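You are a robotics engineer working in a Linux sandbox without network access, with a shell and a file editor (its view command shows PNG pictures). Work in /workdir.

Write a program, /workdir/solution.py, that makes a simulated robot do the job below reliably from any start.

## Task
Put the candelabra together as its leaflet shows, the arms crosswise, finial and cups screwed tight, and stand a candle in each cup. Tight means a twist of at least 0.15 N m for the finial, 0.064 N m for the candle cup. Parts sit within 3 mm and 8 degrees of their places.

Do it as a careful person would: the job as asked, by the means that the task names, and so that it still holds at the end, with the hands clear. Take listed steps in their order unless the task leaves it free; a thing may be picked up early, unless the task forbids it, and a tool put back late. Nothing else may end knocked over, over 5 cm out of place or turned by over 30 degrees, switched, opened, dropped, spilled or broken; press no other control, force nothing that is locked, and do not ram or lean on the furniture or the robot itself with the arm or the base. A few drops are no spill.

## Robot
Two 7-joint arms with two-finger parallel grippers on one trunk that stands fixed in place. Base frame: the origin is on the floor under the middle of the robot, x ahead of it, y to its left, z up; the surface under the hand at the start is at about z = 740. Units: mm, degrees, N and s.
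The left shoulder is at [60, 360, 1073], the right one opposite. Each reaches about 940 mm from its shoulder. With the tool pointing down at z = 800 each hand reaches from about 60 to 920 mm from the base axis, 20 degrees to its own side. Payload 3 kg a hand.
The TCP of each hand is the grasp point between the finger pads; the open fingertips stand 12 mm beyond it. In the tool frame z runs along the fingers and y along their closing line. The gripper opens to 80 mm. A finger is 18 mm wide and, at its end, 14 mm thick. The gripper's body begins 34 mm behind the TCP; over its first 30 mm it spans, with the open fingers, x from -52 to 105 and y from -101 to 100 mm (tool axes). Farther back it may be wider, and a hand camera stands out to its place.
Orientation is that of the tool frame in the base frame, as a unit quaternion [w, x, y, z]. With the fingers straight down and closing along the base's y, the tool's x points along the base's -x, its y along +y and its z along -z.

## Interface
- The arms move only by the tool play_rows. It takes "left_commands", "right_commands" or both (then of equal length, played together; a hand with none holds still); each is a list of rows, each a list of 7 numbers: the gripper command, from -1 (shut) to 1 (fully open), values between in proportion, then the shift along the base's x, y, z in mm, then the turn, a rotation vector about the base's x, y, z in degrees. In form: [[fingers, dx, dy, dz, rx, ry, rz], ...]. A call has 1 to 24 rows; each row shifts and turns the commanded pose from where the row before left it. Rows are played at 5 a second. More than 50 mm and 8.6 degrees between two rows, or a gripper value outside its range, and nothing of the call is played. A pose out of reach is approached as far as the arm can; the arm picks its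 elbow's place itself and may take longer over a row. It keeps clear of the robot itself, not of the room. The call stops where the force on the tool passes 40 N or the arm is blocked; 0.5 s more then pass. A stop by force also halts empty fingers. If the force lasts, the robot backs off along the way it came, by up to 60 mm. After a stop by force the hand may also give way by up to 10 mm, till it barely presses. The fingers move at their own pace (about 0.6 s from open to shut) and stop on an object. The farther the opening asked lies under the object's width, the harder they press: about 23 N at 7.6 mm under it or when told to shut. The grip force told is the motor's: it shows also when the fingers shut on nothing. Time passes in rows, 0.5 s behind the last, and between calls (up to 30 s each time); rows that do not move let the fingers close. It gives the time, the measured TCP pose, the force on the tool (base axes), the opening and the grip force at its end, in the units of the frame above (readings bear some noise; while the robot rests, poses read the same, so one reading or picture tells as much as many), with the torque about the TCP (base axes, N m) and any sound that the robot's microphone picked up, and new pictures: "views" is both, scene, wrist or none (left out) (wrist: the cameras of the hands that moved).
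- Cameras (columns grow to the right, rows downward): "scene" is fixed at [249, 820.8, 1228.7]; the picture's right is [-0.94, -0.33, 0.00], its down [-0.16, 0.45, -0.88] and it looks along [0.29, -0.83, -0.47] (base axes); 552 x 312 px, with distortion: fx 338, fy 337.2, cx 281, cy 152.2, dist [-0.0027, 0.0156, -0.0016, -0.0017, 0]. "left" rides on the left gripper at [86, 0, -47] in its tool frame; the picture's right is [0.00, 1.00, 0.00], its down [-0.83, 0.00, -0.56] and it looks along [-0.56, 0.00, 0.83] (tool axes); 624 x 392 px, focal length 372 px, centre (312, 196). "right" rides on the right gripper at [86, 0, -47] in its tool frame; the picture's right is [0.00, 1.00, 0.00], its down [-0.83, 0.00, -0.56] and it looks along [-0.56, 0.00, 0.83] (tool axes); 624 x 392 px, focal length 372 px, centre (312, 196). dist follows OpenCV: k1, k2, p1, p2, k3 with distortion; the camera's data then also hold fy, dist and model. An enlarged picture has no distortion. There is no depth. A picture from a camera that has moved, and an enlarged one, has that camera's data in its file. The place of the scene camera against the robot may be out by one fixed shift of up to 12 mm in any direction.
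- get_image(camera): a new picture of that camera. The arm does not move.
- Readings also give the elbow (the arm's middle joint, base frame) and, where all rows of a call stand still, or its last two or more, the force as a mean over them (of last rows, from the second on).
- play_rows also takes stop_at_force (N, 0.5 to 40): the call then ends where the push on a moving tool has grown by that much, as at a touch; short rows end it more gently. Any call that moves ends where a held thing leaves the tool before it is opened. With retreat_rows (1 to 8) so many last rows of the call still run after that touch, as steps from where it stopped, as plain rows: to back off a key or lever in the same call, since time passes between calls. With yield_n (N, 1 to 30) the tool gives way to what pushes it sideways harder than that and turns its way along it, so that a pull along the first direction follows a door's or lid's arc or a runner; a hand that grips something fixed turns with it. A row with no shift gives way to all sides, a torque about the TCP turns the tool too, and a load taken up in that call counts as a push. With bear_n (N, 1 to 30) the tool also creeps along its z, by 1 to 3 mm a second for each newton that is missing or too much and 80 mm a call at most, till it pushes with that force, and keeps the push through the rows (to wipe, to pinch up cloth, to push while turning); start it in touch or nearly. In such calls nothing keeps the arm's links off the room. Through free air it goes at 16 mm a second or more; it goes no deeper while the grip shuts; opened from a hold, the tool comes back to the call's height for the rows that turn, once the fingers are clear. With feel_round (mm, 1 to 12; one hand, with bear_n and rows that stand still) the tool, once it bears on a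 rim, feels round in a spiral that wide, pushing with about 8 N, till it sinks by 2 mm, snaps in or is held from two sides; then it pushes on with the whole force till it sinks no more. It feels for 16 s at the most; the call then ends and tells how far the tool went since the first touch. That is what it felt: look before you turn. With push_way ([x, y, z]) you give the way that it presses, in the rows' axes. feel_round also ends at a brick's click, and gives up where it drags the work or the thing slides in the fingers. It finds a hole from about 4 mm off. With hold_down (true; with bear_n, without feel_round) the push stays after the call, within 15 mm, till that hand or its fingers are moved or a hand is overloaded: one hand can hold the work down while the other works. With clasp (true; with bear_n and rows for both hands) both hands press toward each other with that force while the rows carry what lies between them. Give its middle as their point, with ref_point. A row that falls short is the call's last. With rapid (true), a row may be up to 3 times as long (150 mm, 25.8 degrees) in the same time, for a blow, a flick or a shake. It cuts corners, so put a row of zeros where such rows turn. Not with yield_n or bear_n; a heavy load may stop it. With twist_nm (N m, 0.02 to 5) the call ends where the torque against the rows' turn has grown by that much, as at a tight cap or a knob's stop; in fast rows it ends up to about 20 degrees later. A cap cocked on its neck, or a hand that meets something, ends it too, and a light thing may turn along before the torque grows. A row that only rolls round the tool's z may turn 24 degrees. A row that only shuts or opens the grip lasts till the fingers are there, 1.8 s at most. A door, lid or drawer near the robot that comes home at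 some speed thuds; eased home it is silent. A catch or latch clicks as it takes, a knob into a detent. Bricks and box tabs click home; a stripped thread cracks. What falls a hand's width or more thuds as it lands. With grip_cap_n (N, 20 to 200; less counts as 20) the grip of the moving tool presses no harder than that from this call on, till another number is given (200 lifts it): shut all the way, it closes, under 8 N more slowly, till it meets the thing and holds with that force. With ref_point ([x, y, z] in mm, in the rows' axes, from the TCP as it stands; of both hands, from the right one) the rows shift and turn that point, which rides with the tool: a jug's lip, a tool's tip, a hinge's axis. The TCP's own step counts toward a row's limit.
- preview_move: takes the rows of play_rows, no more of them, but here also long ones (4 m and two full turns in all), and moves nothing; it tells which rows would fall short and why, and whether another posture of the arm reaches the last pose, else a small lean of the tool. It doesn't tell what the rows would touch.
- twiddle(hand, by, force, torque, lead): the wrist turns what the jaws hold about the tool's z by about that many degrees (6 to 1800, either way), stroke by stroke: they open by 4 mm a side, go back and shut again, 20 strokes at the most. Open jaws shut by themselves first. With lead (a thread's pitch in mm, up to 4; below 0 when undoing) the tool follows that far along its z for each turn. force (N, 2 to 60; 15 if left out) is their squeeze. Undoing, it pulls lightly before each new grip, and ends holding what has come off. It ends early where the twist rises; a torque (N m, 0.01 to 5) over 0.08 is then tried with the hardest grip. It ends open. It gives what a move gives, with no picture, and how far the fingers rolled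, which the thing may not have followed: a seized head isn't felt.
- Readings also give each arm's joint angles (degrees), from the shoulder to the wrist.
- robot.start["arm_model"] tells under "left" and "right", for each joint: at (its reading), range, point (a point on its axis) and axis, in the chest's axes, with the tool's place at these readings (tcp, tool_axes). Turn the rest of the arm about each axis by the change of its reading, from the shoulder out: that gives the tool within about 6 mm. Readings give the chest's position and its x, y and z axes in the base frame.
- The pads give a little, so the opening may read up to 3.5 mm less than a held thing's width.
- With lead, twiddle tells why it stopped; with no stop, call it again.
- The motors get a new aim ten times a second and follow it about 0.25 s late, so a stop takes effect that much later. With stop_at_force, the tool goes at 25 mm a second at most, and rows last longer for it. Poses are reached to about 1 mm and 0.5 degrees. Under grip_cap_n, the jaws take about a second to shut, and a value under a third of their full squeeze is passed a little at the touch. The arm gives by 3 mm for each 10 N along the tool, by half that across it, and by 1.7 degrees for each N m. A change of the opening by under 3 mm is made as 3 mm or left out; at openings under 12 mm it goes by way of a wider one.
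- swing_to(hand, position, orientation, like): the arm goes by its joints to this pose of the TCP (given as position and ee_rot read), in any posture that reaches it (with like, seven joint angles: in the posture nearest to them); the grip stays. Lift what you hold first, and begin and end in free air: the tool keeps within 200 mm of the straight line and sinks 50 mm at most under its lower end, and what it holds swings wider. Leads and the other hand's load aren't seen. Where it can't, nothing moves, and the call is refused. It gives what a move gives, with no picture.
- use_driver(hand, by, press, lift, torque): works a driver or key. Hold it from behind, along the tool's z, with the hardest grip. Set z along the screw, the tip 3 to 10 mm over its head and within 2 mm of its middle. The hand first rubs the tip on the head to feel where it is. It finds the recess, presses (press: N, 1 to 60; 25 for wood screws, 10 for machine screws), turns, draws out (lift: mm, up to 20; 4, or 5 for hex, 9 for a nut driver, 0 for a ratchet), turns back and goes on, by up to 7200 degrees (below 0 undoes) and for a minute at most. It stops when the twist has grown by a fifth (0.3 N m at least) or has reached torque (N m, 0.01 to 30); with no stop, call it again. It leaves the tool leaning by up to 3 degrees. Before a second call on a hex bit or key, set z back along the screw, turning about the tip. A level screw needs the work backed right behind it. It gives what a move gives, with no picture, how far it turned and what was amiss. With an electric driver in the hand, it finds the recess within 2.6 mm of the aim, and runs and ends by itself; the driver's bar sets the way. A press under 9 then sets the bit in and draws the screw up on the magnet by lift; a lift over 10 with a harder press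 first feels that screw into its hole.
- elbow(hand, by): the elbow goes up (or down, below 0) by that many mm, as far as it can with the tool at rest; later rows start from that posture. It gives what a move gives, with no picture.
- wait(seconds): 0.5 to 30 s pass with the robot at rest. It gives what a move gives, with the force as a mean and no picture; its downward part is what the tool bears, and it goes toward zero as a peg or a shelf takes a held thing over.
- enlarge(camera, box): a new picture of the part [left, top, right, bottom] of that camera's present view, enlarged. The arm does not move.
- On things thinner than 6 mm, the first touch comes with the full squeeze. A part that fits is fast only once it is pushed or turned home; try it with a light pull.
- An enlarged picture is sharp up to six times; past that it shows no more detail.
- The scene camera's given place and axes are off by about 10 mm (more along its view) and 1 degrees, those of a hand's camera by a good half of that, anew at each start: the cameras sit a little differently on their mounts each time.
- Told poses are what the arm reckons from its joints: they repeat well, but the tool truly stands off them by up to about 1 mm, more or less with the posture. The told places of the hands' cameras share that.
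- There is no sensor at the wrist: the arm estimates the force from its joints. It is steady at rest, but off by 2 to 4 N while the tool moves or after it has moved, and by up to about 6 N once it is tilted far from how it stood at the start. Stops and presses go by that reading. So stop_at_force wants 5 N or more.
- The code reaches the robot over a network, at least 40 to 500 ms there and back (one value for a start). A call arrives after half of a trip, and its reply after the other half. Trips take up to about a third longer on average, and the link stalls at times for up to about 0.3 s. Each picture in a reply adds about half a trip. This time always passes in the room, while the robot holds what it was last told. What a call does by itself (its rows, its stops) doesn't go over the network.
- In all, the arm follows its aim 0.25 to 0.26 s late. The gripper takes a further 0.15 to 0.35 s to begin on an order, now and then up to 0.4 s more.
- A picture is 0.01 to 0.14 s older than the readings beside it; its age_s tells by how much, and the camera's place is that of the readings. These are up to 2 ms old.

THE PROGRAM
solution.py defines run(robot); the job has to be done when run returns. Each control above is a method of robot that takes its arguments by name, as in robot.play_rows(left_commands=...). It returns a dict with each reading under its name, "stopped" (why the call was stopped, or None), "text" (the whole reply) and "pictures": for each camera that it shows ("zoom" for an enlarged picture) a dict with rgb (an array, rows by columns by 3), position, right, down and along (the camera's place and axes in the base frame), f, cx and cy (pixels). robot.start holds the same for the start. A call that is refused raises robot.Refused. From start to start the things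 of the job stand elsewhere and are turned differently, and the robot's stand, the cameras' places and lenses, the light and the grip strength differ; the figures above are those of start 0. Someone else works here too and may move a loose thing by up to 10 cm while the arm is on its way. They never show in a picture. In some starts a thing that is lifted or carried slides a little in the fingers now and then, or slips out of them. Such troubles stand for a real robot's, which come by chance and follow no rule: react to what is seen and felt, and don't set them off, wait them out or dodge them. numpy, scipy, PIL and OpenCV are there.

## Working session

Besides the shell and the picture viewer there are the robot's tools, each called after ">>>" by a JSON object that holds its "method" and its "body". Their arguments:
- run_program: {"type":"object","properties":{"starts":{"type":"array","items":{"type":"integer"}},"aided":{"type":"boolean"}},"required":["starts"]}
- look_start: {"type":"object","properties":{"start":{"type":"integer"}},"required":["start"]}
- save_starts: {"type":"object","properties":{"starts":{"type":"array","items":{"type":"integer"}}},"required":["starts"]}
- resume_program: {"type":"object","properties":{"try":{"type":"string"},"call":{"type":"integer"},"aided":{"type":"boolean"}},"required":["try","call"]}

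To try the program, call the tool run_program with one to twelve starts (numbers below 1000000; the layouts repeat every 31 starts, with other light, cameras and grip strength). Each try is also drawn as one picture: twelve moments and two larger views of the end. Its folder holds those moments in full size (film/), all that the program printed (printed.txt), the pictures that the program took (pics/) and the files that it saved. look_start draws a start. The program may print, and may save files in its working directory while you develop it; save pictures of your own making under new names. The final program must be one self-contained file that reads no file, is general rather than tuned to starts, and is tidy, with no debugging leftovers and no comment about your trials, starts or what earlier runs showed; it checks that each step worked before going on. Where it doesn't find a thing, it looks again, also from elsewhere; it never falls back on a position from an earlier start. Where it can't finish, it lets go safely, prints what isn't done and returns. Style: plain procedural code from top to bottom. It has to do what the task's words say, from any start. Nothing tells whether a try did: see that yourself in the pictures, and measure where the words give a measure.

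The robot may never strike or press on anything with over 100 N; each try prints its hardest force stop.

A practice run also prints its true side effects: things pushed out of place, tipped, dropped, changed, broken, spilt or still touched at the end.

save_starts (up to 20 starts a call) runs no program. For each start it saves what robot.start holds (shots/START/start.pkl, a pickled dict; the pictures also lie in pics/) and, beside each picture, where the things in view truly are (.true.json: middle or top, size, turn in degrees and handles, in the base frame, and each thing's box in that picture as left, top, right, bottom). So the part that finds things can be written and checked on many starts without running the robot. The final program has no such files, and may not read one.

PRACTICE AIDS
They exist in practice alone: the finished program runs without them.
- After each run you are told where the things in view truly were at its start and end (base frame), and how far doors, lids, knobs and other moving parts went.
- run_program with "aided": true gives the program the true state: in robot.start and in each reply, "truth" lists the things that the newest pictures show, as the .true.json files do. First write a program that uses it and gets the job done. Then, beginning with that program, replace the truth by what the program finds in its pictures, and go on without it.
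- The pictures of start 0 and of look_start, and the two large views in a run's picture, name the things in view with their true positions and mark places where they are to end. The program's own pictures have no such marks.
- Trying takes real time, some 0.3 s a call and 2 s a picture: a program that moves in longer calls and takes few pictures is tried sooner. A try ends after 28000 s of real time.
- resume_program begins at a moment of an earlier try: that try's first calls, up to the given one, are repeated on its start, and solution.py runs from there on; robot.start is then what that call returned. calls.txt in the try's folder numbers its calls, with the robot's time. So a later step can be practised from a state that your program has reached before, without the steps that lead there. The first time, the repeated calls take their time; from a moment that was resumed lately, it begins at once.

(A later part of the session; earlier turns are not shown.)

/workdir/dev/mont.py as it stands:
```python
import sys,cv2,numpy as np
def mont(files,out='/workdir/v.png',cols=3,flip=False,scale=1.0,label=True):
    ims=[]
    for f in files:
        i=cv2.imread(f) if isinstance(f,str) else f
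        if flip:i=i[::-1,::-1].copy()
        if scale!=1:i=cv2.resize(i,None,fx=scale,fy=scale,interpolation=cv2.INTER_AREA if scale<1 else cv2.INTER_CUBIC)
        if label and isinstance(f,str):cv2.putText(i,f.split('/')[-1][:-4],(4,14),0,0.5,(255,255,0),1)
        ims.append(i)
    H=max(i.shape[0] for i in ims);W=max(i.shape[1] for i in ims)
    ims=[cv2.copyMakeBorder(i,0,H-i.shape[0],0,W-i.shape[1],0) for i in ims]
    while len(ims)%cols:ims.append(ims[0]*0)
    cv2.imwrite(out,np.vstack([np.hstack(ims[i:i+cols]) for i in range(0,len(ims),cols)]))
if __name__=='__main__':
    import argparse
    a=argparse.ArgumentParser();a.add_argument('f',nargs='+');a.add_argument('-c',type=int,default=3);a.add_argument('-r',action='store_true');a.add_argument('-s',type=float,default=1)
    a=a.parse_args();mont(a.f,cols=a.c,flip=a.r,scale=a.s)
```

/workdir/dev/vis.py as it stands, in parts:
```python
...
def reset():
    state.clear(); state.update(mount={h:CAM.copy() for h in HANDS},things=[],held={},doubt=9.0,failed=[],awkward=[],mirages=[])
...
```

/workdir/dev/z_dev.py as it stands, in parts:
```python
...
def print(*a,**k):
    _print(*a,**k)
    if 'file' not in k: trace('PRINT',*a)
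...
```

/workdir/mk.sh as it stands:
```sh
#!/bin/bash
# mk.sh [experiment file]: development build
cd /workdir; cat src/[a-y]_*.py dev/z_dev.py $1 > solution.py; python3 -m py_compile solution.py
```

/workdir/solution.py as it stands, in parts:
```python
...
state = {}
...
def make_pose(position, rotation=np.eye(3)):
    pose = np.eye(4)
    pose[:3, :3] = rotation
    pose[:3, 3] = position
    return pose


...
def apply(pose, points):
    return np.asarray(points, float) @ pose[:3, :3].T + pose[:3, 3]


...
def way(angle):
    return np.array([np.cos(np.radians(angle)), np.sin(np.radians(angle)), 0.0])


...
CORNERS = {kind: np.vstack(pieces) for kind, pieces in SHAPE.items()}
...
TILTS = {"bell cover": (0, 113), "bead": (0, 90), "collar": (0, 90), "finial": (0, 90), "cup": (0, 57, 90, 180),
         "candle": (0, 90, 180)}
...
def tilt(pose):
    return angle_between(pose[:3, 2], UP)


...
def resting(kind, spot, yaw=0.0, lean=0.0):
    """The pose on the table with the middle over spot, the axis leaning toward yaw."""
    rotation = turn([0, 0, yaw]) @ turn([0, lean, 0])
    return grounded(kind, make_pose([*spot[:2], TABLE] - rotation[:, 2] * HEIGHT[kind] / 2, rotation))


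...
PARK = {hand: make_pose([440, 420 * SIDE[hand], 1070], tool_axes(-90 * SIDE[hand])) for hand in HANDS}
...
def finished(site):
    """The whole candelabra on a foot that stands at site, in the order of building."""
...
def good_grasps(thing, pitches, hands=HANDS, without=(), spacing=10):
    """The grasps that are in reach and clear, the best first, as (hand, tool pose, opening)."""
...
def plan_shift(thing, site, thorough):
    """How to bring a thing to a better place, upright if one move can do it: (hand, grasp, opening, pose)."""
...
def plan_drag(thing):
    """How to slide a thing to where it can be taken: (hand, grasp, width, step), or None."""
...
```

View /workdir/va.png

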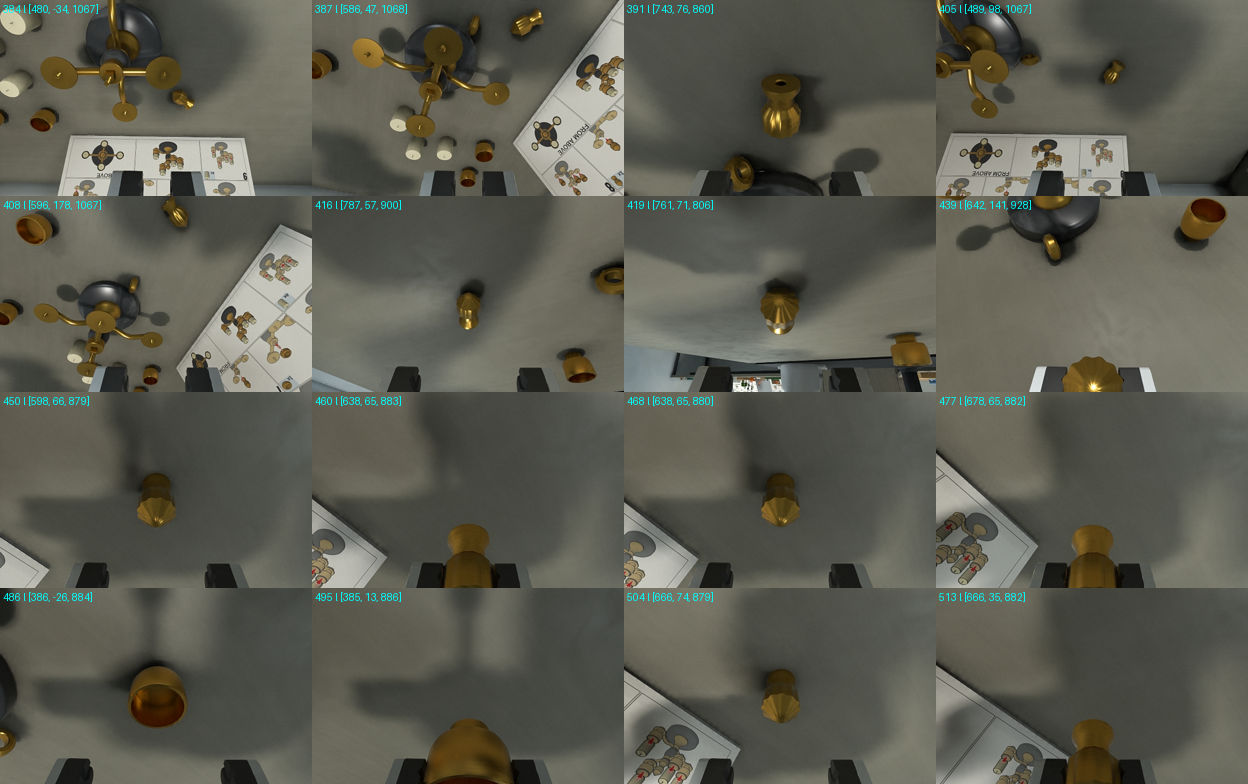

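View /workdir/vb.png

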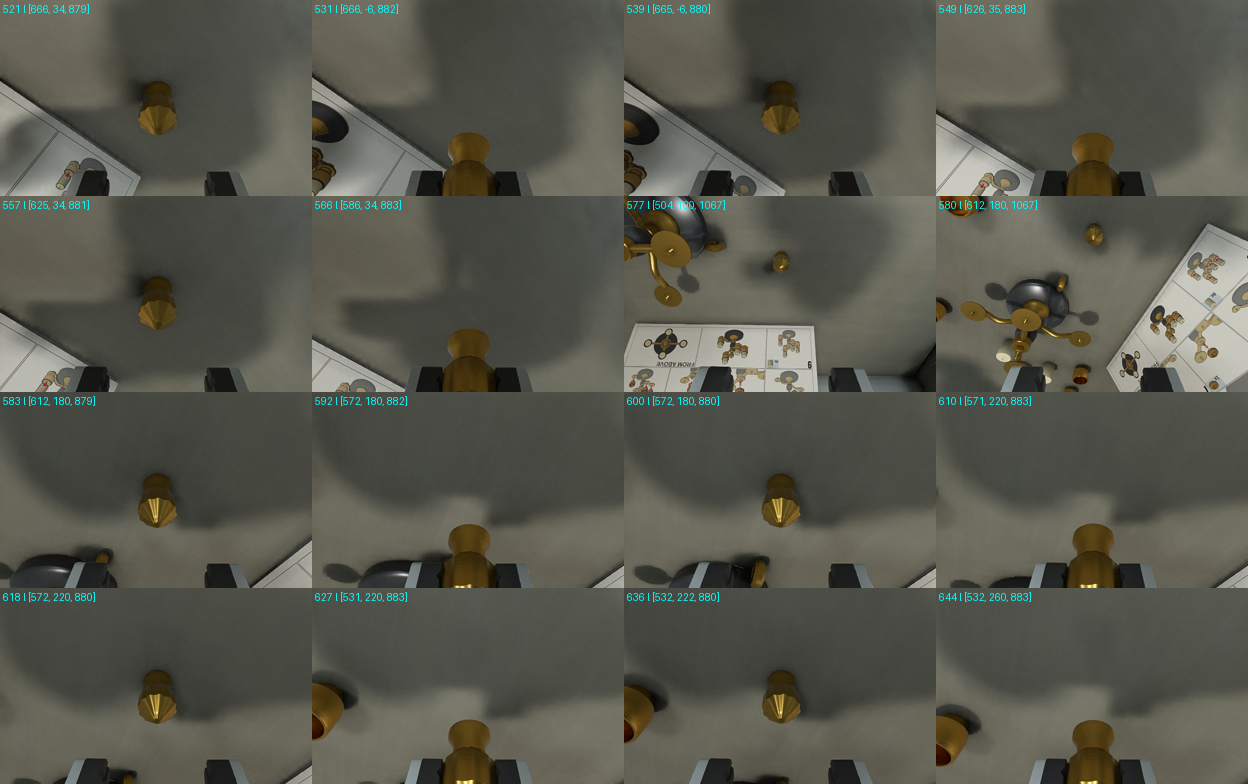

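View /workdir/vc.png

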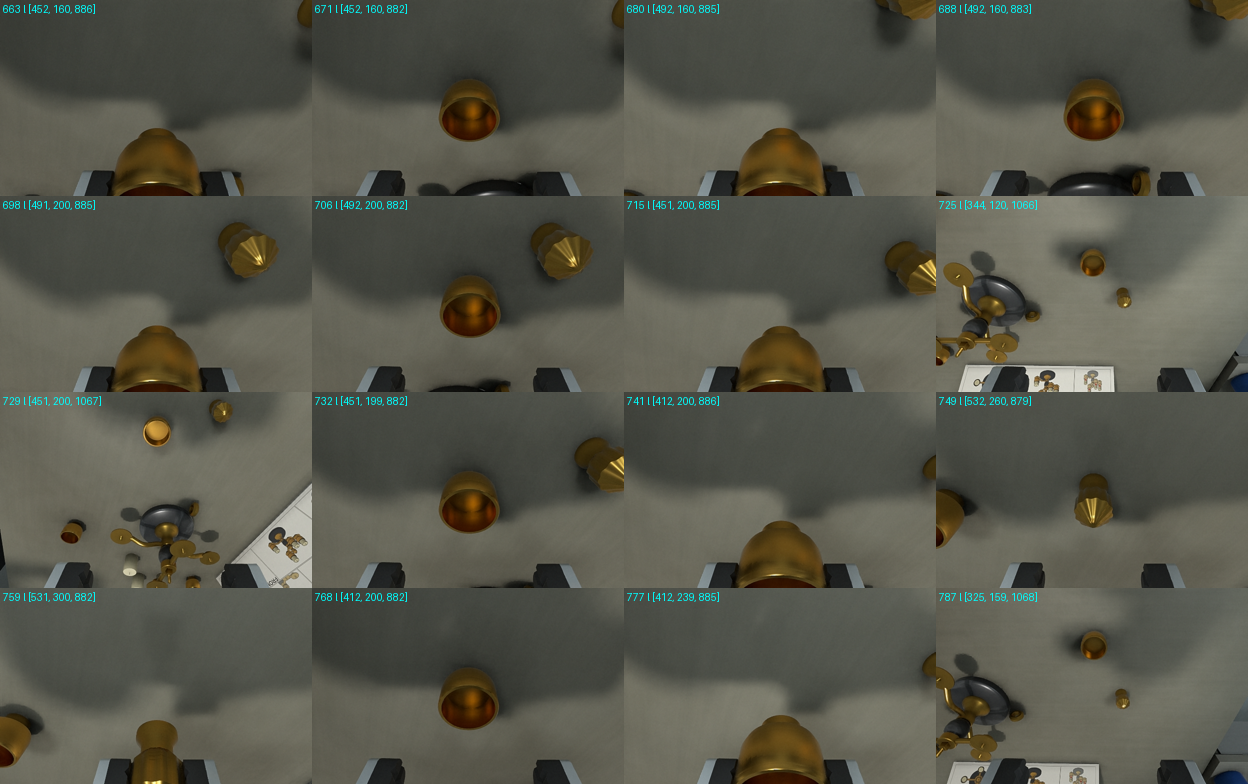

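```bash
cd /workdir && cat dev/t17.py; echo ------; cat dev/t16.py; echo ------; cat dev/e22.py; echo -----; cat src/b_shapes.py; nproc
```

```text
# coverage map: python3 t17.py kind...
from t7 import *
def one(kind,x,y,yaw):
    reset();state['table']=dict(right=-600,left=540,front=252)
    site=make_pose([520,-30,740])
    post=dict(kind='post',pose=site,fixed=True)
    t=dict(kind=kind,pose=resting(kind,(x,y),yaw,90*(kind=='finial')),fixed=False)
    state['things']=[dict(kind='leaflet',pose=make_pose([861,-41,740]),fixed=True),post,dict(kind='foot',pose=site,fixed=True,on=post),t]
    state['aim']=dict(PARK)
    c,r=footprint(kind,t['pose'])
    if not all(on_table(q,r-5) for q in c): return ' '
    if tilt(t['pose'])<20 and good_grasps(t,(0,)): return '.'
    if plan_shift(t,site,False): return 's'
    if plan_drag(t): return 'd'
    if plan_shift(t,site,True): return 'f'
    return 'X'
if __name__=='__main__':
  rng=np.random.default_rng(0)
  for kind in sys.argv[1:]:
    kind=kind.replace('_',' ')
    ys=list(range(450,-100,-40)) if kind not in('cup','candle') else list(range(100,-581,-40))
    print(kind,ys)
    for x in (960,940,920,900,870,840,825,800):
        print(x,' '.join(one(kind,x,y,rng.uniform(0,360)) for y in ys),flush=True)
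------
# marginal far things with jitter: python3 t16.py jitter n layouts...
from t7 import *
import t7
R2=pickle.load(open('rooms2.pkl','rb'))
def scene2(s,rng,j):
    scene(s);state['table']=dict(R2[s][0])
    things_of('leaflet')[0]['pose']=shifted(R2[s][1],[*rng.uniform(-4,4,2),0])
    for t in loose_things(): t['pose']=shifted(t['pose'],[*rng.uniform(-j,j,2),0])
if __name__=='__main__':
  j,n=float(sys.argv[1]),int(sys.argv[2])
  for s in map(int,sys.argv[3:]):
    for k in range(n):
        rng=np.random.default_rng(s*100+k);scene2(s,rng,j);log=[];t0=time.process_time()
        site=make_pose([520,-30,740]);post=things_of('post')[0];update(post,site)
        for t in in_the_way(site): forget(t)
        for t in loose_things():
            if t['kind']!='finial' and not good_grasps(t,(0,)):
                state['aim']=dict(PARK);shift(t,site,log)
        print(s,k,' '.join(log),round(time.process_time()-t0),flush=True)
------
def boot(robot):
    state.clear()
    state.update(robot=Spy(robot), reply=robot.start, model=robot.start["arm_model"], things=[], held={}, gain={}, doubt=9.0,
                 mount={}, failed=[], awkward=[], mirages=[], opening={hand: 80 for hand in HANDS})
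    state["aim"] = {hand: measured(hand) for hand in HANDS}
    for hand in HANDS: make_view(hand, robot.start["pictures"][hand])
_mount,_aim,_travel=mount,aim_at,travel
SEEN=set();ARM={}
def mount(kind,base,offset):
    key=(kind,id(base),offset[0,3])
    if key not in SEEN:
        SEEN.add(key);ARM['drop']=kind in DROP
        for hand in HANDS:
            t={'kind':kind};attach(t,base,offset);state['things'].append(t)
            try: _print('PHANTOM',kind,hand,'accepted',inspect(hand,t),flush=True)
            except Setback as e: trace('phantom rejected',kind,e)
            forget(t)
    return _mount(kind,base,offset)
def aim_at(*a):
    r=_aim(*a);ARM['next']=ARM.pop('drop',False);return r
def travel(hand,goal,opening=None):
    _travel(hand,goal,opening)
    if ARM.pop('next',False):
        state['robot'].play_rows(**{hand+'_commands':[[0.4,0,0,0,0,0,0]]});play(hand,[state['aim'][hand]]);play(hand,[state['aim'][hand]])
DROP=set(SEAT)|{'candle','cup'}
def experiment(robot):
    DEV['cap']=7000;_run(Spy(robot))
-----

# ---------------------------------------------------------------- shapes
# A shape is a list of convex pieces, each a set of corner points.

def ring(radius, z, count=40, x=0.0):
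    a = (np.arange(count) + 0.5) * 2 * np.pi / count
    return np.stack([x + radius * np.cos(a), radius * np.sin(a), np.full(count, float(z))], 1)


def lathe(*profiles, count=40, x=0.0):
    """Turned pieces, each from a convex list of (radius, height)."""
    return [np.vstack([ring(r, z, count, x) for r, z in profile]) for profile in profiles]


def block(xs, ys, zs):
    return np.array([[x, y, z] for x in xs for y in ys for z in zs], float)


def arm_shape(span, tube):
    """A hub, and on each side a tube along the points (x, z) and a dish with its stud."""
    pieces = lathe([(14.5, 0), (14.5, 13.2), (13.7, 14)])
    around = ring(4.7, 0, 16)
    for side in (-1, 1):
        pieces += lathe([(9.0, 0), (9.0, 12)], [(22.0, 12), (22.0, DISH_TOP)],
                        [(2.9, DISH_TOP), (2.9, 21), (2.0, 22)], x=side * span)
        hoops = [around[:, [2, 0, 1]] + [side * x, 0, z] for x, z in tube]
        pieces += [np.vstack(pair) for pair in zip(hoops, hoops[1:])]
    return pieces


SPAN = {"long arm": 100.0, "short arm": 64.0}
DISH_TOP = 14.0
SHAPE = {
    "foot": lathe([(64, 0), (64, 16), (60, 20)], count=72),
    "post": (lathe([(7.07, 20), (7.07, 127), (5.7, 128)], count=4)
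             + lathe([(2.9, 128), (2.9, 143.8), (2.0, 145)], count=24)),
    "bell cover": lathe([(27.6, 0), (27.6, 3), (22.4, 10), (15.5, 17)], [(15.5, 17), (12.5, 25)],
                        [(12.5, 25), (13.6, 36)]),
    "long arm": arm_shape(100, [(12, 7), (26, 9), (44, 17.5), (52, 19), (62, 17.3), (84, 8.2), (94, 7)]),
    "bead": lathe([(10.7, 0), (15.3, 5), (18.1, 11), (18.9, 18), (18.1, 25), (15.3, 31), (10.7, 36)]),
    "short arm": arm_shape(64, [(12, 7), (58, 7)]),
    "collar": lathe([(11.8, 0), (15.4, 3.3), (15.4, 9), (11.8, 12.2)]),
    "finial": lathe([(12.2, 0), (12.2, 3.5), (8.7, 9.4)], [(8.7, 9.4), (8.7, 16.4)],
                    [(9.6, 16.4), (13.5, 22.8), (13.5, 35.6), (0.1, 49.3)]),
    "cup": lathe([(12.2, 0), (12.2, 11)], [(17, 11), (20, 13.7), (21.4, 18), (21.7, 37.5), (21.1, 39)]),
    "candle": lathe([(18, 0), (18, 43)]),
    "leaflet": [np.vstack([block((0, 190), (-210, 210), (0, 5)), block((125,), (-210, 210), (262,))])],
}
CORNERS = {kind: np.vstack(pieces) for kind, pieces in SHAPE.items()}
HEIGHT = {kind: corners[:, 2].max() for kind, corners in CORNERS.items()}
RADIUS = {kind: np.hypot(corners[:, 0], corners[:, 1]).max() for kind, corners in CORNERS.items()}
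MATERIAL = {"foot": "dark", "bead": "dark", "candle": "wax", "leaflet": "wax"}
COUNT = {"foot": 1, "bell cover": 1, "long arm": 1, "bead": 1, "short arm": 1, "collar": 1, "finial": 1,
         "cup": 4, "candle": 4}
BORE = 7.8

# The tilts at which a part can rest, and the lean from which it falls upright by itself.
TILTS = {"bell cover": (0, 113), "bead": (0, 90), "collar": (0, 90), "finial": (0, 90), "cup": (0, 57, 90, 180),
         "candle": (0, 90, 180)}
SAFE_LEAN = {"bell cover": 30, "bead": 9, "collar": 40}


def finger_shape(opening, margin):
    inner = opening / 2 - 3 - margin
    return [np.vstack([block((-9 - margin, 9 + margin), (side * inner, side * (opening / 2 + thick + margin)), (z,))
                       for thick, z in ((14, 10.5 + margin), (26, -34))]) for side in (-1, 1)]


def middle(kind, pose):
    return apply(pose, [0, 0, HEIGHT[kind] / 2])


def tilt(pose):
    return angle_between(pose[:3, 2], UP)


def grounded(kind, pose):
    """The pose raised or lowered till the thing touches the table."""
    return shifted(pose, UP * (TABLE - apply(pose, CORNERS["foot" if kind == "post" else kind])[:, 2].min()))


def resting(kind, spot, yaw=0.0, lean=0.0):
    """The pose on the table with the middle over spot, the axis leaning toward yaw."""
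    rotation = turn([0, 0, yaw]) @ turn([0, lean, 0])
    return grounded(kind, make_pose([*spot[:2], TABLE] - rotation[:, 2] * HEIGHT[kind] / 2, rotation))


def settled(kind, pose):
    """The pose in which a thing comes to rest when it is let go near the table."""
    lean = min(TILTS.get(kind, (0,)), key=lambda lean: abs(lean - tilt(pose)))
    return resting(kind, middle(kind, pose), heading(pose[:3, 2] if 0 < lean < 180 else pose[:3, 0]), lean)
2
```

```bash
cd /workdir && cat src/d_arm.py
```

```text
# ---------------------------------------------------------------- moving the arms

SHOULDER = {"left": np.array([60.0, 360.0, 1073.0]), "right": np.array([60.0, -360.0, 1073.0])}
SIDE = {"left": 1.0, "right": -1.0}
WRIST_MIDDLE = {"left": -45.0, "right": 45.0}
WRIST_RANGE = 162.0
UPPER_ARM, FOREARM = 326.6, 392.8
NEAREST, FARTHEST = 262.0, 715.5
PARK = {hand: make_pose([440, 420 * SIDE[hand], 1070], tool_axes(-90 * SIDE[hand])) for hand in HANDS}
OTHER = {"left": "right", "right": "left"}


class Setback(Exception):
    """A step went wrong in a way that calls for a new look and a new plan."""


class Slip(Setback):
    """A held thing has left the fingers."""


def note(reply):
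    state["reply"] = reply
    return reply


def reading(hand, name):
    return state["reply"][f"{hand}_{name}"]


def measured(hand):
    w, x, y, z = reading(hand, "ee_rot")
    return make_pose(reading(hand, "position"), Rotation.from_quat([x, y, z, w]).as_matrix())


def unit(vectors):
    return vectors / np.maximum(np.linalg.norm(vectors, axis=-1, keepdims=True), 1e-9)


def dot(a, b):
    return np.sum(a * b, -1, keepdims=True)


def posture(hand, poses):
    """The elbow-up posture for each tool pose.

    Returns the reach used, the last joint's angle, the elbow, the ways along the forearm and from
    the wrist to the tool's axis, and how far the wrist is bent down and sideways.
    """
    along = poses[:, :3, 2]
    flange = poses[:, :3, 3] - 207 * along
    radial = unit((flange - SHOULDER[hand]) * [1, 1, 0])
    outward = radial + UP * dot(along, radial)
    for _ in range(6):
        offset = unit(outward - along * dot(outward, along))
        wrist = flange - 88 * offset
        reach = np.linalg.norm(wrist - SHOULDER[hand], axis=1)
        line = (wrist - SHOULDER[hand]) / reach[:, None]
        above = unit(UP - line * line[:, 2:])
        bend = np.arccos(np.clip((reach ** 2 + FOREARM ** 2 - UPPER_ARM ** 2) / (2 * reach * FOREARM), -1, 1))[:, None]
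        dip = bend + np.radians(12.1)
        lead, over = line * np.cos(dip) - above * np.sin(dip), line * np.sin(dip) + above * np.cos(dip)
        down = -dot(along, over)
        outward = lead * np.where(down < 0, -1, 1) + 0.1 * over * dot(lead, along)
    last = np.degrees(np.arctan2(-dot(offset, poses[:, :3, 1]), -dot(offset, poses[:, :3, 0])))[:, 0]
    elbow = wrist - FOREARM * (line * np.cos(bend) - above * np.sin(bend))
    return {"reach": reach, "last": wrap(last - WRIST_MIDDLE[hand]), "elbow": elbow, "lead": lead, "offset": offset,
            "down": down[:, 0], "sideways": np.abs(dot(along, np.cross(line, above)))[:, 0]}


def strain(hand, poses):
    """For each tool pose: 0 if it is easy for the arm, rising to 1 where it is out of reach."""
    arm = posture(hand, poses)
    apart = np.linalg.norm(poses[:, :2, 3] - PARK[OTHER[hand]][:2, 3], axis=1)
    limits = [(arm["reach"] - FARTHEST) / 50, (NEAREST - arm["reach"]) / 40, (np.abs(arm["last"]) - WRIST_RANGE) / 20,
              (-0.35 - arm["down"]) / 0.4, np.minimum(0.2 - arm["down"], arm["sideways"] - 0.15) / 0.15,
              (-250 - SIDE[hand] * poses[:, 1, 3]) / 40, (220 - apart) / 30,
              (state["table"]["right"] + 165 - arm["elbow"][:, 1]) / 25, (arm["elbow"][:, 1] - 520) / 25]
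    return np.maximum(np.max(limits, 0) + 1, 0)


def tool_angles(hand, pose):
    """Yaw, pitch and roll of a tool pose, the yaw on the side that the last joint allows."""
    yaw, pitch, roll = Rotation.from_matrix(pose[:3, :3] @ np.diag([-1.0, 1.0, -1.0])).as_euler("ZYX", degrees=True)
    about = heading(pose[:3, 3] - SHOULDER[hand]) + WRIST_MIDDLE[hand] + posture(hand, pose[None])["last"][0]
    return np.array([about + wrap(yaw - about), -pitch, roll])


def between(hand, start, goal, mm=30.0, degrees=7.5):
    """Evenly spaced poses from start (left out) to goal."""
    first, last = tool_angles(hand, start), tool_angles(hand, goal)
    size = max(np.linalg.norm(goal[:3, 3] - start[:3, 3]) / mm, np.abs(last - first).sum() / degrees)
    return [make_pose(start[:3, 3] + (goal[:3, 3] - start[:3, 3]) * share, tool_axes(*first + (last - first) * share))
            for share in np.linspace(0, 1, int(np.ceil(size - 1e-6)) + 1)[1:]]


def backed(pose, distance):
    """The tool pose drawn back along the fingers."""
    return shifted(pose, -distance * pose[:3, 2])


def empty(hand):
    """Whether the fingers have lost what they held. They may have shut on the post or a stud instead."""
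    return reading(hand, "grip_width") < (4 if state["held"][hand]["kind"] == "post" else 15)


def play(hand, poses, **options):
    """Moves the tool through the poses. Returns why it was stopped, or None."""
    fingers = state["opening"][hand] / 40 - 1
    for first in range(0, len(poses), 24):
        part = poses[first:first + 24]
        rows = [[float(v) for v in (fingers, *(b[:3, 3] - a[:3, 3]), *turn_vector(b[:3, :3] @ a[:3, :3].T))]
                for a, b in zip([state["aim"][hand]] + part, part)]
        reply = note(state["robot"].play_rows(**{f"{hand}_commands": rows}, **options))
        stopped = reply["stopped"] or ("out of reach" if "out of reach" in reply["text"] else None)
        state["aim"][hand] = measured(hand) if stopped else part[-1]
        if hand in state["held"] and ("left the tool" in reply["text"] or empty(hand)):
            raise Slip(f"the {state['held'][hand]['kind']} slipped out of the fingers")
        if stopped:
            return stopped
    return None


def joint_pose(hand, joints):
    """The tool's pose at these joint angles."""
    model, pose = state["model"][hand], make_pose(state["reply"]["chest position"])
    for axis, point, change in zip(model["axis"], model["point"], np.subtract(joints, model["at"])):
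        rotation = turn(np.multiply(axis, change))
        pose = pose @ make_pose(point - rotation @ point, rotation)
    return pose @ make_pose(model["tcp"], np.transpose(model["tool_axes"]))


def raise_elbow(hand):
    """Brings back an elbow that has wandered sideways, in steps that barely move the tool."""
    pose = state["aim"][hand]
    x, y, z, w = Rotation.from_matrix(pose[:3, :3]).as_quat()
    lowest, highest = np.transpose(state["model"][hand]["range"])

    def error(angles, third):
        gap = inverse(pose) @ joint_pose(hand, angles)
        return [*gap[:3, 3], *4 * turn_vector(gap[:3, :3]), angles[2] - third]

    for _ in range(3):
        joints = np.array(reading(hand, "joint angles"))
        for share in (0.0, 0.5, 0.75) if abs(joints[2]) > 8 else ():
            goal = least_squares(error, joints, args=(share * joints[2],)).x
            stray = np.linalg.norm(error((joints + goal) / 2, 0)[:6])
            if stray < 5 and np.all((lowest + 4 < goal) & (goal < highest - 4)):
                break
        else:
            return
        try:
            reply = note(state["robot"].swing_to(hand=hand, position=pose[:3, 3].tolist(), orientation=[w, x, y, z],
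                                                 like=goal.tolist()))
        except state["robot"].Refused:
            return
        trace("elbow", joints[2], reading(hand, "joint angles")[2], np.abs(reading(hand, "joint angles") - goal).max())
        if reply["stopped"]:
            state["aim"][hand] = measured(hand)
            raise Setback(reply["stopped"])
        if abs(reading(hand, "joint angles")[2] - joints[2]) < 2:
            return


def follow(hand, path):
    """Moves the tool along a path through free air. Any swing or turn sends the elbow wandering, so it goes in legs."""
    poses = [state["aim"][hand]] + path
    swings = np.abs(np.diff([heading(pose[:3, 3] - SHOULDER[hand]) for pose in poses]))
    turns = np.abs(np.diff([tool_angles(hand, pose) for pose in poses], axis=0)) @ [0.3, 0.6, 0.6]
    swept = np.cumsum(swings + turns)
    legs = int(np.ceil(swept[-1] / 25 + 1e-6))
    ends = [int(np.searchsorted(swept, swept[-1] * leg / legs)) + 1 for leg in range(1, legs)] + [len(path)]
    for first, last in zip([0] + ends, ends):
        stopped = play(hand, path[first:last] + path[last - 1:last])
        if stopped:
            raise Setback(stopped)
        raise_elbow(hand)


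def glide(hand, goal, mm=25.0):
    """Moves the tool straight to a goal nearby."""
    stopped = play(hand, (between(hand, state["aim"][hand], goal, mm) or [goal]) + [goal])
    if stopped:
        raise Setback(stopped)


def sweep(hand, goal):
    """Moves the tool straight to the goal, high above the table."""
    follow(hand, between(hand, state["aim"][hand], goal, 40) or [goal])


def settle(hand, goal):
    """Brings the tool to the goal nearby and takes out what the arm falls short."""
    glide(hand, goal, 10)
    for _ in range(2):
        error = goal[:3, 3] - measured(hand)[:3, 3]
        if 0.25 < np.linalg.norm(error) < 4:
            play(hand, [shifted(state["aim"][hand], error)] * 2)


def feel(hand, step, mm=3.0, force=7.0):
    """Shifts the tool slowly by step, stopping at a touch. Returns how much of the way is left."""
    start = measured(hand)[:3, 3]
    goal = shifted(state["aim"][hand], step)
    play(hand, between(hand, state["aim"][hand], goal, mm) + [goal], stop_at_force=force)
    return np.dot(start + step - measured(hand)[:3, 3], unit(step))


def set_fingers(hand, opening):
    state["opening"][hand] = opening
    play(hand, [state["aim"][hand]])
    return reading(hand, "grip_width")


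def make_view(hand, picture):
    """A hand camera's picture. Its pose is reckoned from the tool's, as that is what the arm is steered by."""
    rgb = np.asarray(picture["rgb"], np.float32)
    if hand not in state["mount"]:
        axes = Rotation.from_matrix(np.transpose([picture["right"], picture["down"], picture["along"]])).as_matrix()
        state["mount"][hand] = inverse(measured(hand)) @ make_pose(picture["position"], axes)
        state["gain"][hand] = 100 / np.median(rgb[:280].reshape(-1, 3), 0)
    return {"hand": hand, "tool": measured(hand), "opening": reading(hand, "grip_width"), "f": picture["f"],
            "rgb": rgb * state["gain"][hand], "centre": np.array([picture["cx"], picture["cy"]]) - 0.5}


def look(hand):
    note(state["robot"].wait(seconds=0.5))
    return make_view(hand, state["robot"].get_image(camera=hand)["pictures"][hand])
```

```bash
cd /workdir && cat dev/t7.py; ls dev; sed -n 1,40p runs/043_start143/log.txt 2>/dev/null | cut -c1-200
```

```text
from vis import *
import pickle
R=pickle.load(open('rooms.pkl','rb'))
def scene(s):
    reset();tb,e,L=R[s]
    state['table']=dict(right=-650 if tb['right']<-625 else -600,left=490 if tb['right']<-625 else 540,front=min(tb['front'],300) if s<12 else 300)
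    if L: p=make_pose([L[0]['centre'][0]-94,L[0]['centre'][1],740],turn(UP*(L[0]['yaw']+90)))
    elif e: p=e[0]
    else: p=make_pose([900,-40,740])
    state['things']=[dict(kind='leaflet',pose=p,fixed=True)]
    for u in truth(s):
        k=u['kind']
        if k=='leaflet':continue
        p=resting(k,u['centre'],u['yaw']+180,90) if k=='finial' else resting(k,u['centre'],u['yaw'])
        state['things'].append(dict(kind=k,pose=p,fixed=k=='foot'))
        if k=='foot': state['things'].append(dict(kind='post',pose=p,fixed=True));state['things'][-2]['on']=state['things'][-1]
    state['aim']=dict(PARK)
def go(hand,goal,op,log):
    if route(hand,state['aim'][hand],goal,op,held_load(hand)) is None: log.append('NOROUTE');print(hand,state['aim'][hand][:3,3].round(),tool_angles(hand,state['aim'][hand]).round(),goal[:3,3].round(),tool_angles(hand,goal).round())
    state['aim']=dict(PARK);state['aim'][hand]=goal
def shift(t,site,log):
    state['awkward'].append((t['kind'],t['pose']));p=plan_shift(t,site,False)
    if p is None and (d:=plan_drag(t)):
        log.append(f"drag {t['kind']} {d[0]} {tool_angles(d[0],d[1])[0]:.0f} {d[3].round()}");t['pose']=shifted(t['pose'],d[3]);p=plan_shift(t,site,False)
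    if p is None: log.append('FINE');p=plan_shift(t,site,True)
    if p is None: log.append(f"CANNOT {t['kind']} {t['pose'][:2,3].round()}");return False
    hand,g,op,pose=p;go(hand,backed(g,HOVER),op,log);t['grip']=inverse(g)@t['pose'];state['held'][hand]=t;state['aim'][hand]=shifted(g,UP*20)
    if t['kind']=='post': things_of('foot')[0]['pose']=pose
    tool=pose@inverse(t['grip']);go(hand,shifted(tool,UP*25),op,log);state['held']={}
    log.append(f"{t['kind'][:4]}({tool_angles(hand,g)[1]:.0f}>{tool_angles(hand,tool)[1]:.0f})"+(f"{hand[0]}{pose[:2,3].round()}{heading(pose[:3,2]):.0f}" if tilt(pose)>45 else ''));t['pose']=pose;state['aim'][hand]=backed(tool,HOVER);return True
if __name__=='__main__':
  for s in map(int,sys.argv[1:]):
    scene(s);t0=time.process_time();log=[]
    site=choose_site()
    for t in in_the_way(site): shift(t,site,log)
    post=things_of('post')[0]
    if np.linalg.norm(site[:3,3]-post['pose'][:3,3])>1: shift(post,site,log)
    log.append('|')
    for part in finished(site)[2:]:
        c=[t for t in loose_things() if t['kind']==part['kind']]
        if not c: log.append('absent');continue
        t=min(c,key=lambda t:np.linalg.norm(t['pose'][:2,3]-site[:2,3]))
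        H=able_hands(part['kind'],part['pose'])
        if len(H)<2: log.append('only'+H[0]+part['kind'])
        for k in range(4):
            G=good_grasps(t,(0,),H) if tilt(t['pose'])<20 else []
            if G:
                hand,g,op=G[0];go(hand,backed(g,HOVER),op,log)
                c=clearance(hand,[g],op,obstacles([t]))[0]
                if c<8: log.append(f"tight {t['kind']} {c:.0f}")
                t['grip']=inverse(g)@t['pose'];state['held'][hand]=t;state['aim'][hand]=shifted(g,UP*20)
                go(hand,lifted_clear(hand,shifted(placing_poses(hand,t['kind'],t['grip'],part['pose'])[0],UP*40),30),30,log);state['held']={}
                if t['kind'] in THREAD: log.append('w%d'%np.subtract(*turning_room(hand,t['kind'],part['pose'],())))
                break
            if not shift(t,site,log):break
        t['pose']=part['pose'];t['fixed']=True
    print(s,site[:2,3].round(),round(heading(site[:3,0])),' '.join(log),round(time.process_time()-t0))
a.txt
aimv.py
b.txt
boot.py
cal0.pkl
cal0.py
dbg1.py
dbg2.py
dbg3.py
dbg4.py
e1.py
e10.py
e11.py
e12.py
e13.py
e14.py
e15.py
e16.py
e17.py
e18.py
e19.py
e2.py
e20.py
e21.py
e22.py
e3.py
e4.py
e5.py
e6.py
e7.py
e8.py
e9.py
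ff.py
ff2.py
g1.py
g2.py
g3.py
g4.py
heldv.py
hv.py
jl.sh
last.py
lf.sh
lg.sh
lib0.py
mont.py
p1.py
p2.py
p3.py
p4.py
p5.py
pm.py
pv.py
rooms.pkl
rooms2.pkl
runviews.py
shapecal.py
sub.py
t1.py
t10.py
t11.py
t12.py
t13.py
t14.py
t15.py
t16.py
t17.py
t18.py
t19.py
t2.py
t20.py
t21.py
t3.py
t4.py
t5.py
t6.py
t7.py
t8.py
t9.py
vis.py
wr.py
wr2.npy
wr2.py
x_collar.py
x_touch.py
z_dev.py
```

```bash
cd /workdir && ./mk.sh && cp runs/049_start168/solution.py solution_049.py && rm -rf src_old7 && cp -r src src_old7 && cat dev/vis.py | head -30 && cat > dev/t23.py <<'E'
# coverage round the assembly: python3 t23.py n kind...
from t7 import *
def build_scene(kind,site,nth=0):
    reset();state['table']=dict(right=-600,left=540,front=252)
    post=dict(kind='post',pose=site,fixed=True)
    state['things']=[dict(kind='leaflet',pose=make_pose([861,-41,740]),fixed=True),post,dict(kind='foot',pose=site,fixed=True,on=post)]
    parts=finished(site)[2:]
    first=[i for i,p in enumerate(parts) if p['kind']==kind][nth]
    for p in parts[:first]: state['things'].append(dict(p,fixed=True,on=post))
    state['aim']=dict(PARK)
def one(kind,r,a,lean,yaw,nth=0,site=make_pose([550,-30,740])):
    build_scene(kind,site,nth)
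    t=dict(kind=kind,pose=resting(kind,site[:3,3]+r*way(a),yaw,lean),fixed=False)
    if np.linalg.norm((apply(t['pose'],CORNERS[kind])-site[:3,3])[:,:2],axis=1).min()<64: return ' '
    state['things'].append(t)
    if tilt(t['pose'])<20 and good_grasps(t,(0,)): return '.'
    if plan_shift(t,site,False): return 's'
    if plan_drag(t): return 'd'
    if plan_shift(t,site,True): return 'f'
    return 'X'
if __name__=='__main__':
  rng=np.random.default_rng(0)
  for kind in sys.argv[1:]:
    kind=kind.replace('_',' ')
    for lean in TILTS[kind][:2]:
      print(kind,lean)
      for r in (82,92,110,135):
        t0=time.time()
        print(r,' '.join(one(kind,r,a,lean,rng.uniform(0,360),3*(kind in('cup','candle'))) for a in range(0,360,30)),round(time.time()-t0),flush=True)
E
cd dev && (timeout 560 python3 t23.py collar finial bead > a.txt 2>&1 &  timeout 560 python3 t23.py cup candle > b.txt 2>&1; wait; cat a.txt b.txt)
```

```text
import sys,json,glob,os,time
sys.path.insert(0,'/workdir')
for n in sorted(glob.glob('/workdir/src/[a-y]_*.py')): exec(compile(open(n).read(),n,'exec'))
from mont import mont
CAM=make_pose([86,0,-47],np.array([[0,1,0],[-0.8261,0,-0.5635],[-0.5635,0,0.8261]]).T)
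def reset():
    state.clear(); state.update(mount={h:CAM.copy() for h in HANDS},things=[],held={},doubt=9.0,failed=[],awkward=[],mirages=[])
def load(f,hand,gain=1,opening=80):
    d=json.load(open(f+'.json')); rgb=cv2.imread(f+'.png')[...,::-1].astype('f4')*np.float32(gain)
    R=np.array([d['right'],d['down'],d['along']]).T; u,_,vt=np.linalg.svd(R)
    told=make_pose(d['position'],u@vt)
    return dict(rgb=np.ascontiguousarray(rgb),told=told,tool=told@inverse(CAM),opening=opening,f=d['f'],centre=np.array([d['cx'],d['cy']])-0.5,hand=hand,hidden=np.zeros(rgb.shape[:2],np.uint8),name=f)
def run_views(folder):
    g={h:100/np.median(load(f'{folder}/pics/000_{h}',h)['rgb'][:280].reshape(-1,3),0) for h in HANDS}
    fs=sorted(glob.glob(f'{folder}/pics/*_left.png')+glob.glob(f'{folder}/pics/*_right.png'))
    return [load(f[:-4],h,g[h]) for f in fs for h in [f[:-4].split('_')[-1]]]
def overlay(view,items,k=1):
    im=cv2.resize(view['rgb'][...,::-1].clip(0,255).astype('u1'),None,fx=k,fy=k,interpolation=cv2.INTER_CUBIC)
    for kind,pose in items:
        cam=inverse(pose)@camera_pose(view)
        p,n=outline(view,cam,SHAPE[kind],max(600,150*len(SHAPE[kind])))
        for u,v in (project(view,cam,p)+0.5)*k-0.5:
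            if 0<=u<im.shape[1]-1 and 0<=v<im.shape[0]-1: im[int(round(v)),int(round(u))]=(255,0,255)
    return im
NAME={'candelabra foot':'foot','black bead':'bead','candle cup':'cup','votive candle':'candle','candelabra leaflet':'leaflet'}
def truth(s):
    th={}
    for c in ['scene','left','right']:
        for t in json.load(open(f'/workdir/shots/{s}/pics/000_{c}.true.json'))['things']:
            th[(t['name'],tuple(t['centre']))]=dict(t,kind=NAME.get(t['name'],t['name']))
collar 0
82 X X X X X X X X X X X X 436
cup 0
82                         0
92 X s s s s s X s s s s s 116
110 s s s s s s s s s s s s 43
135 s . . . . . s . . . . . 11
cup 57
82                         0
92   s s X X X X   X d d X 10
110 X d d d d d d d s d d s 11
135 X d s d d d X d d s d s 16
candle 0
82 X X s s X X X X X s s X 347
```

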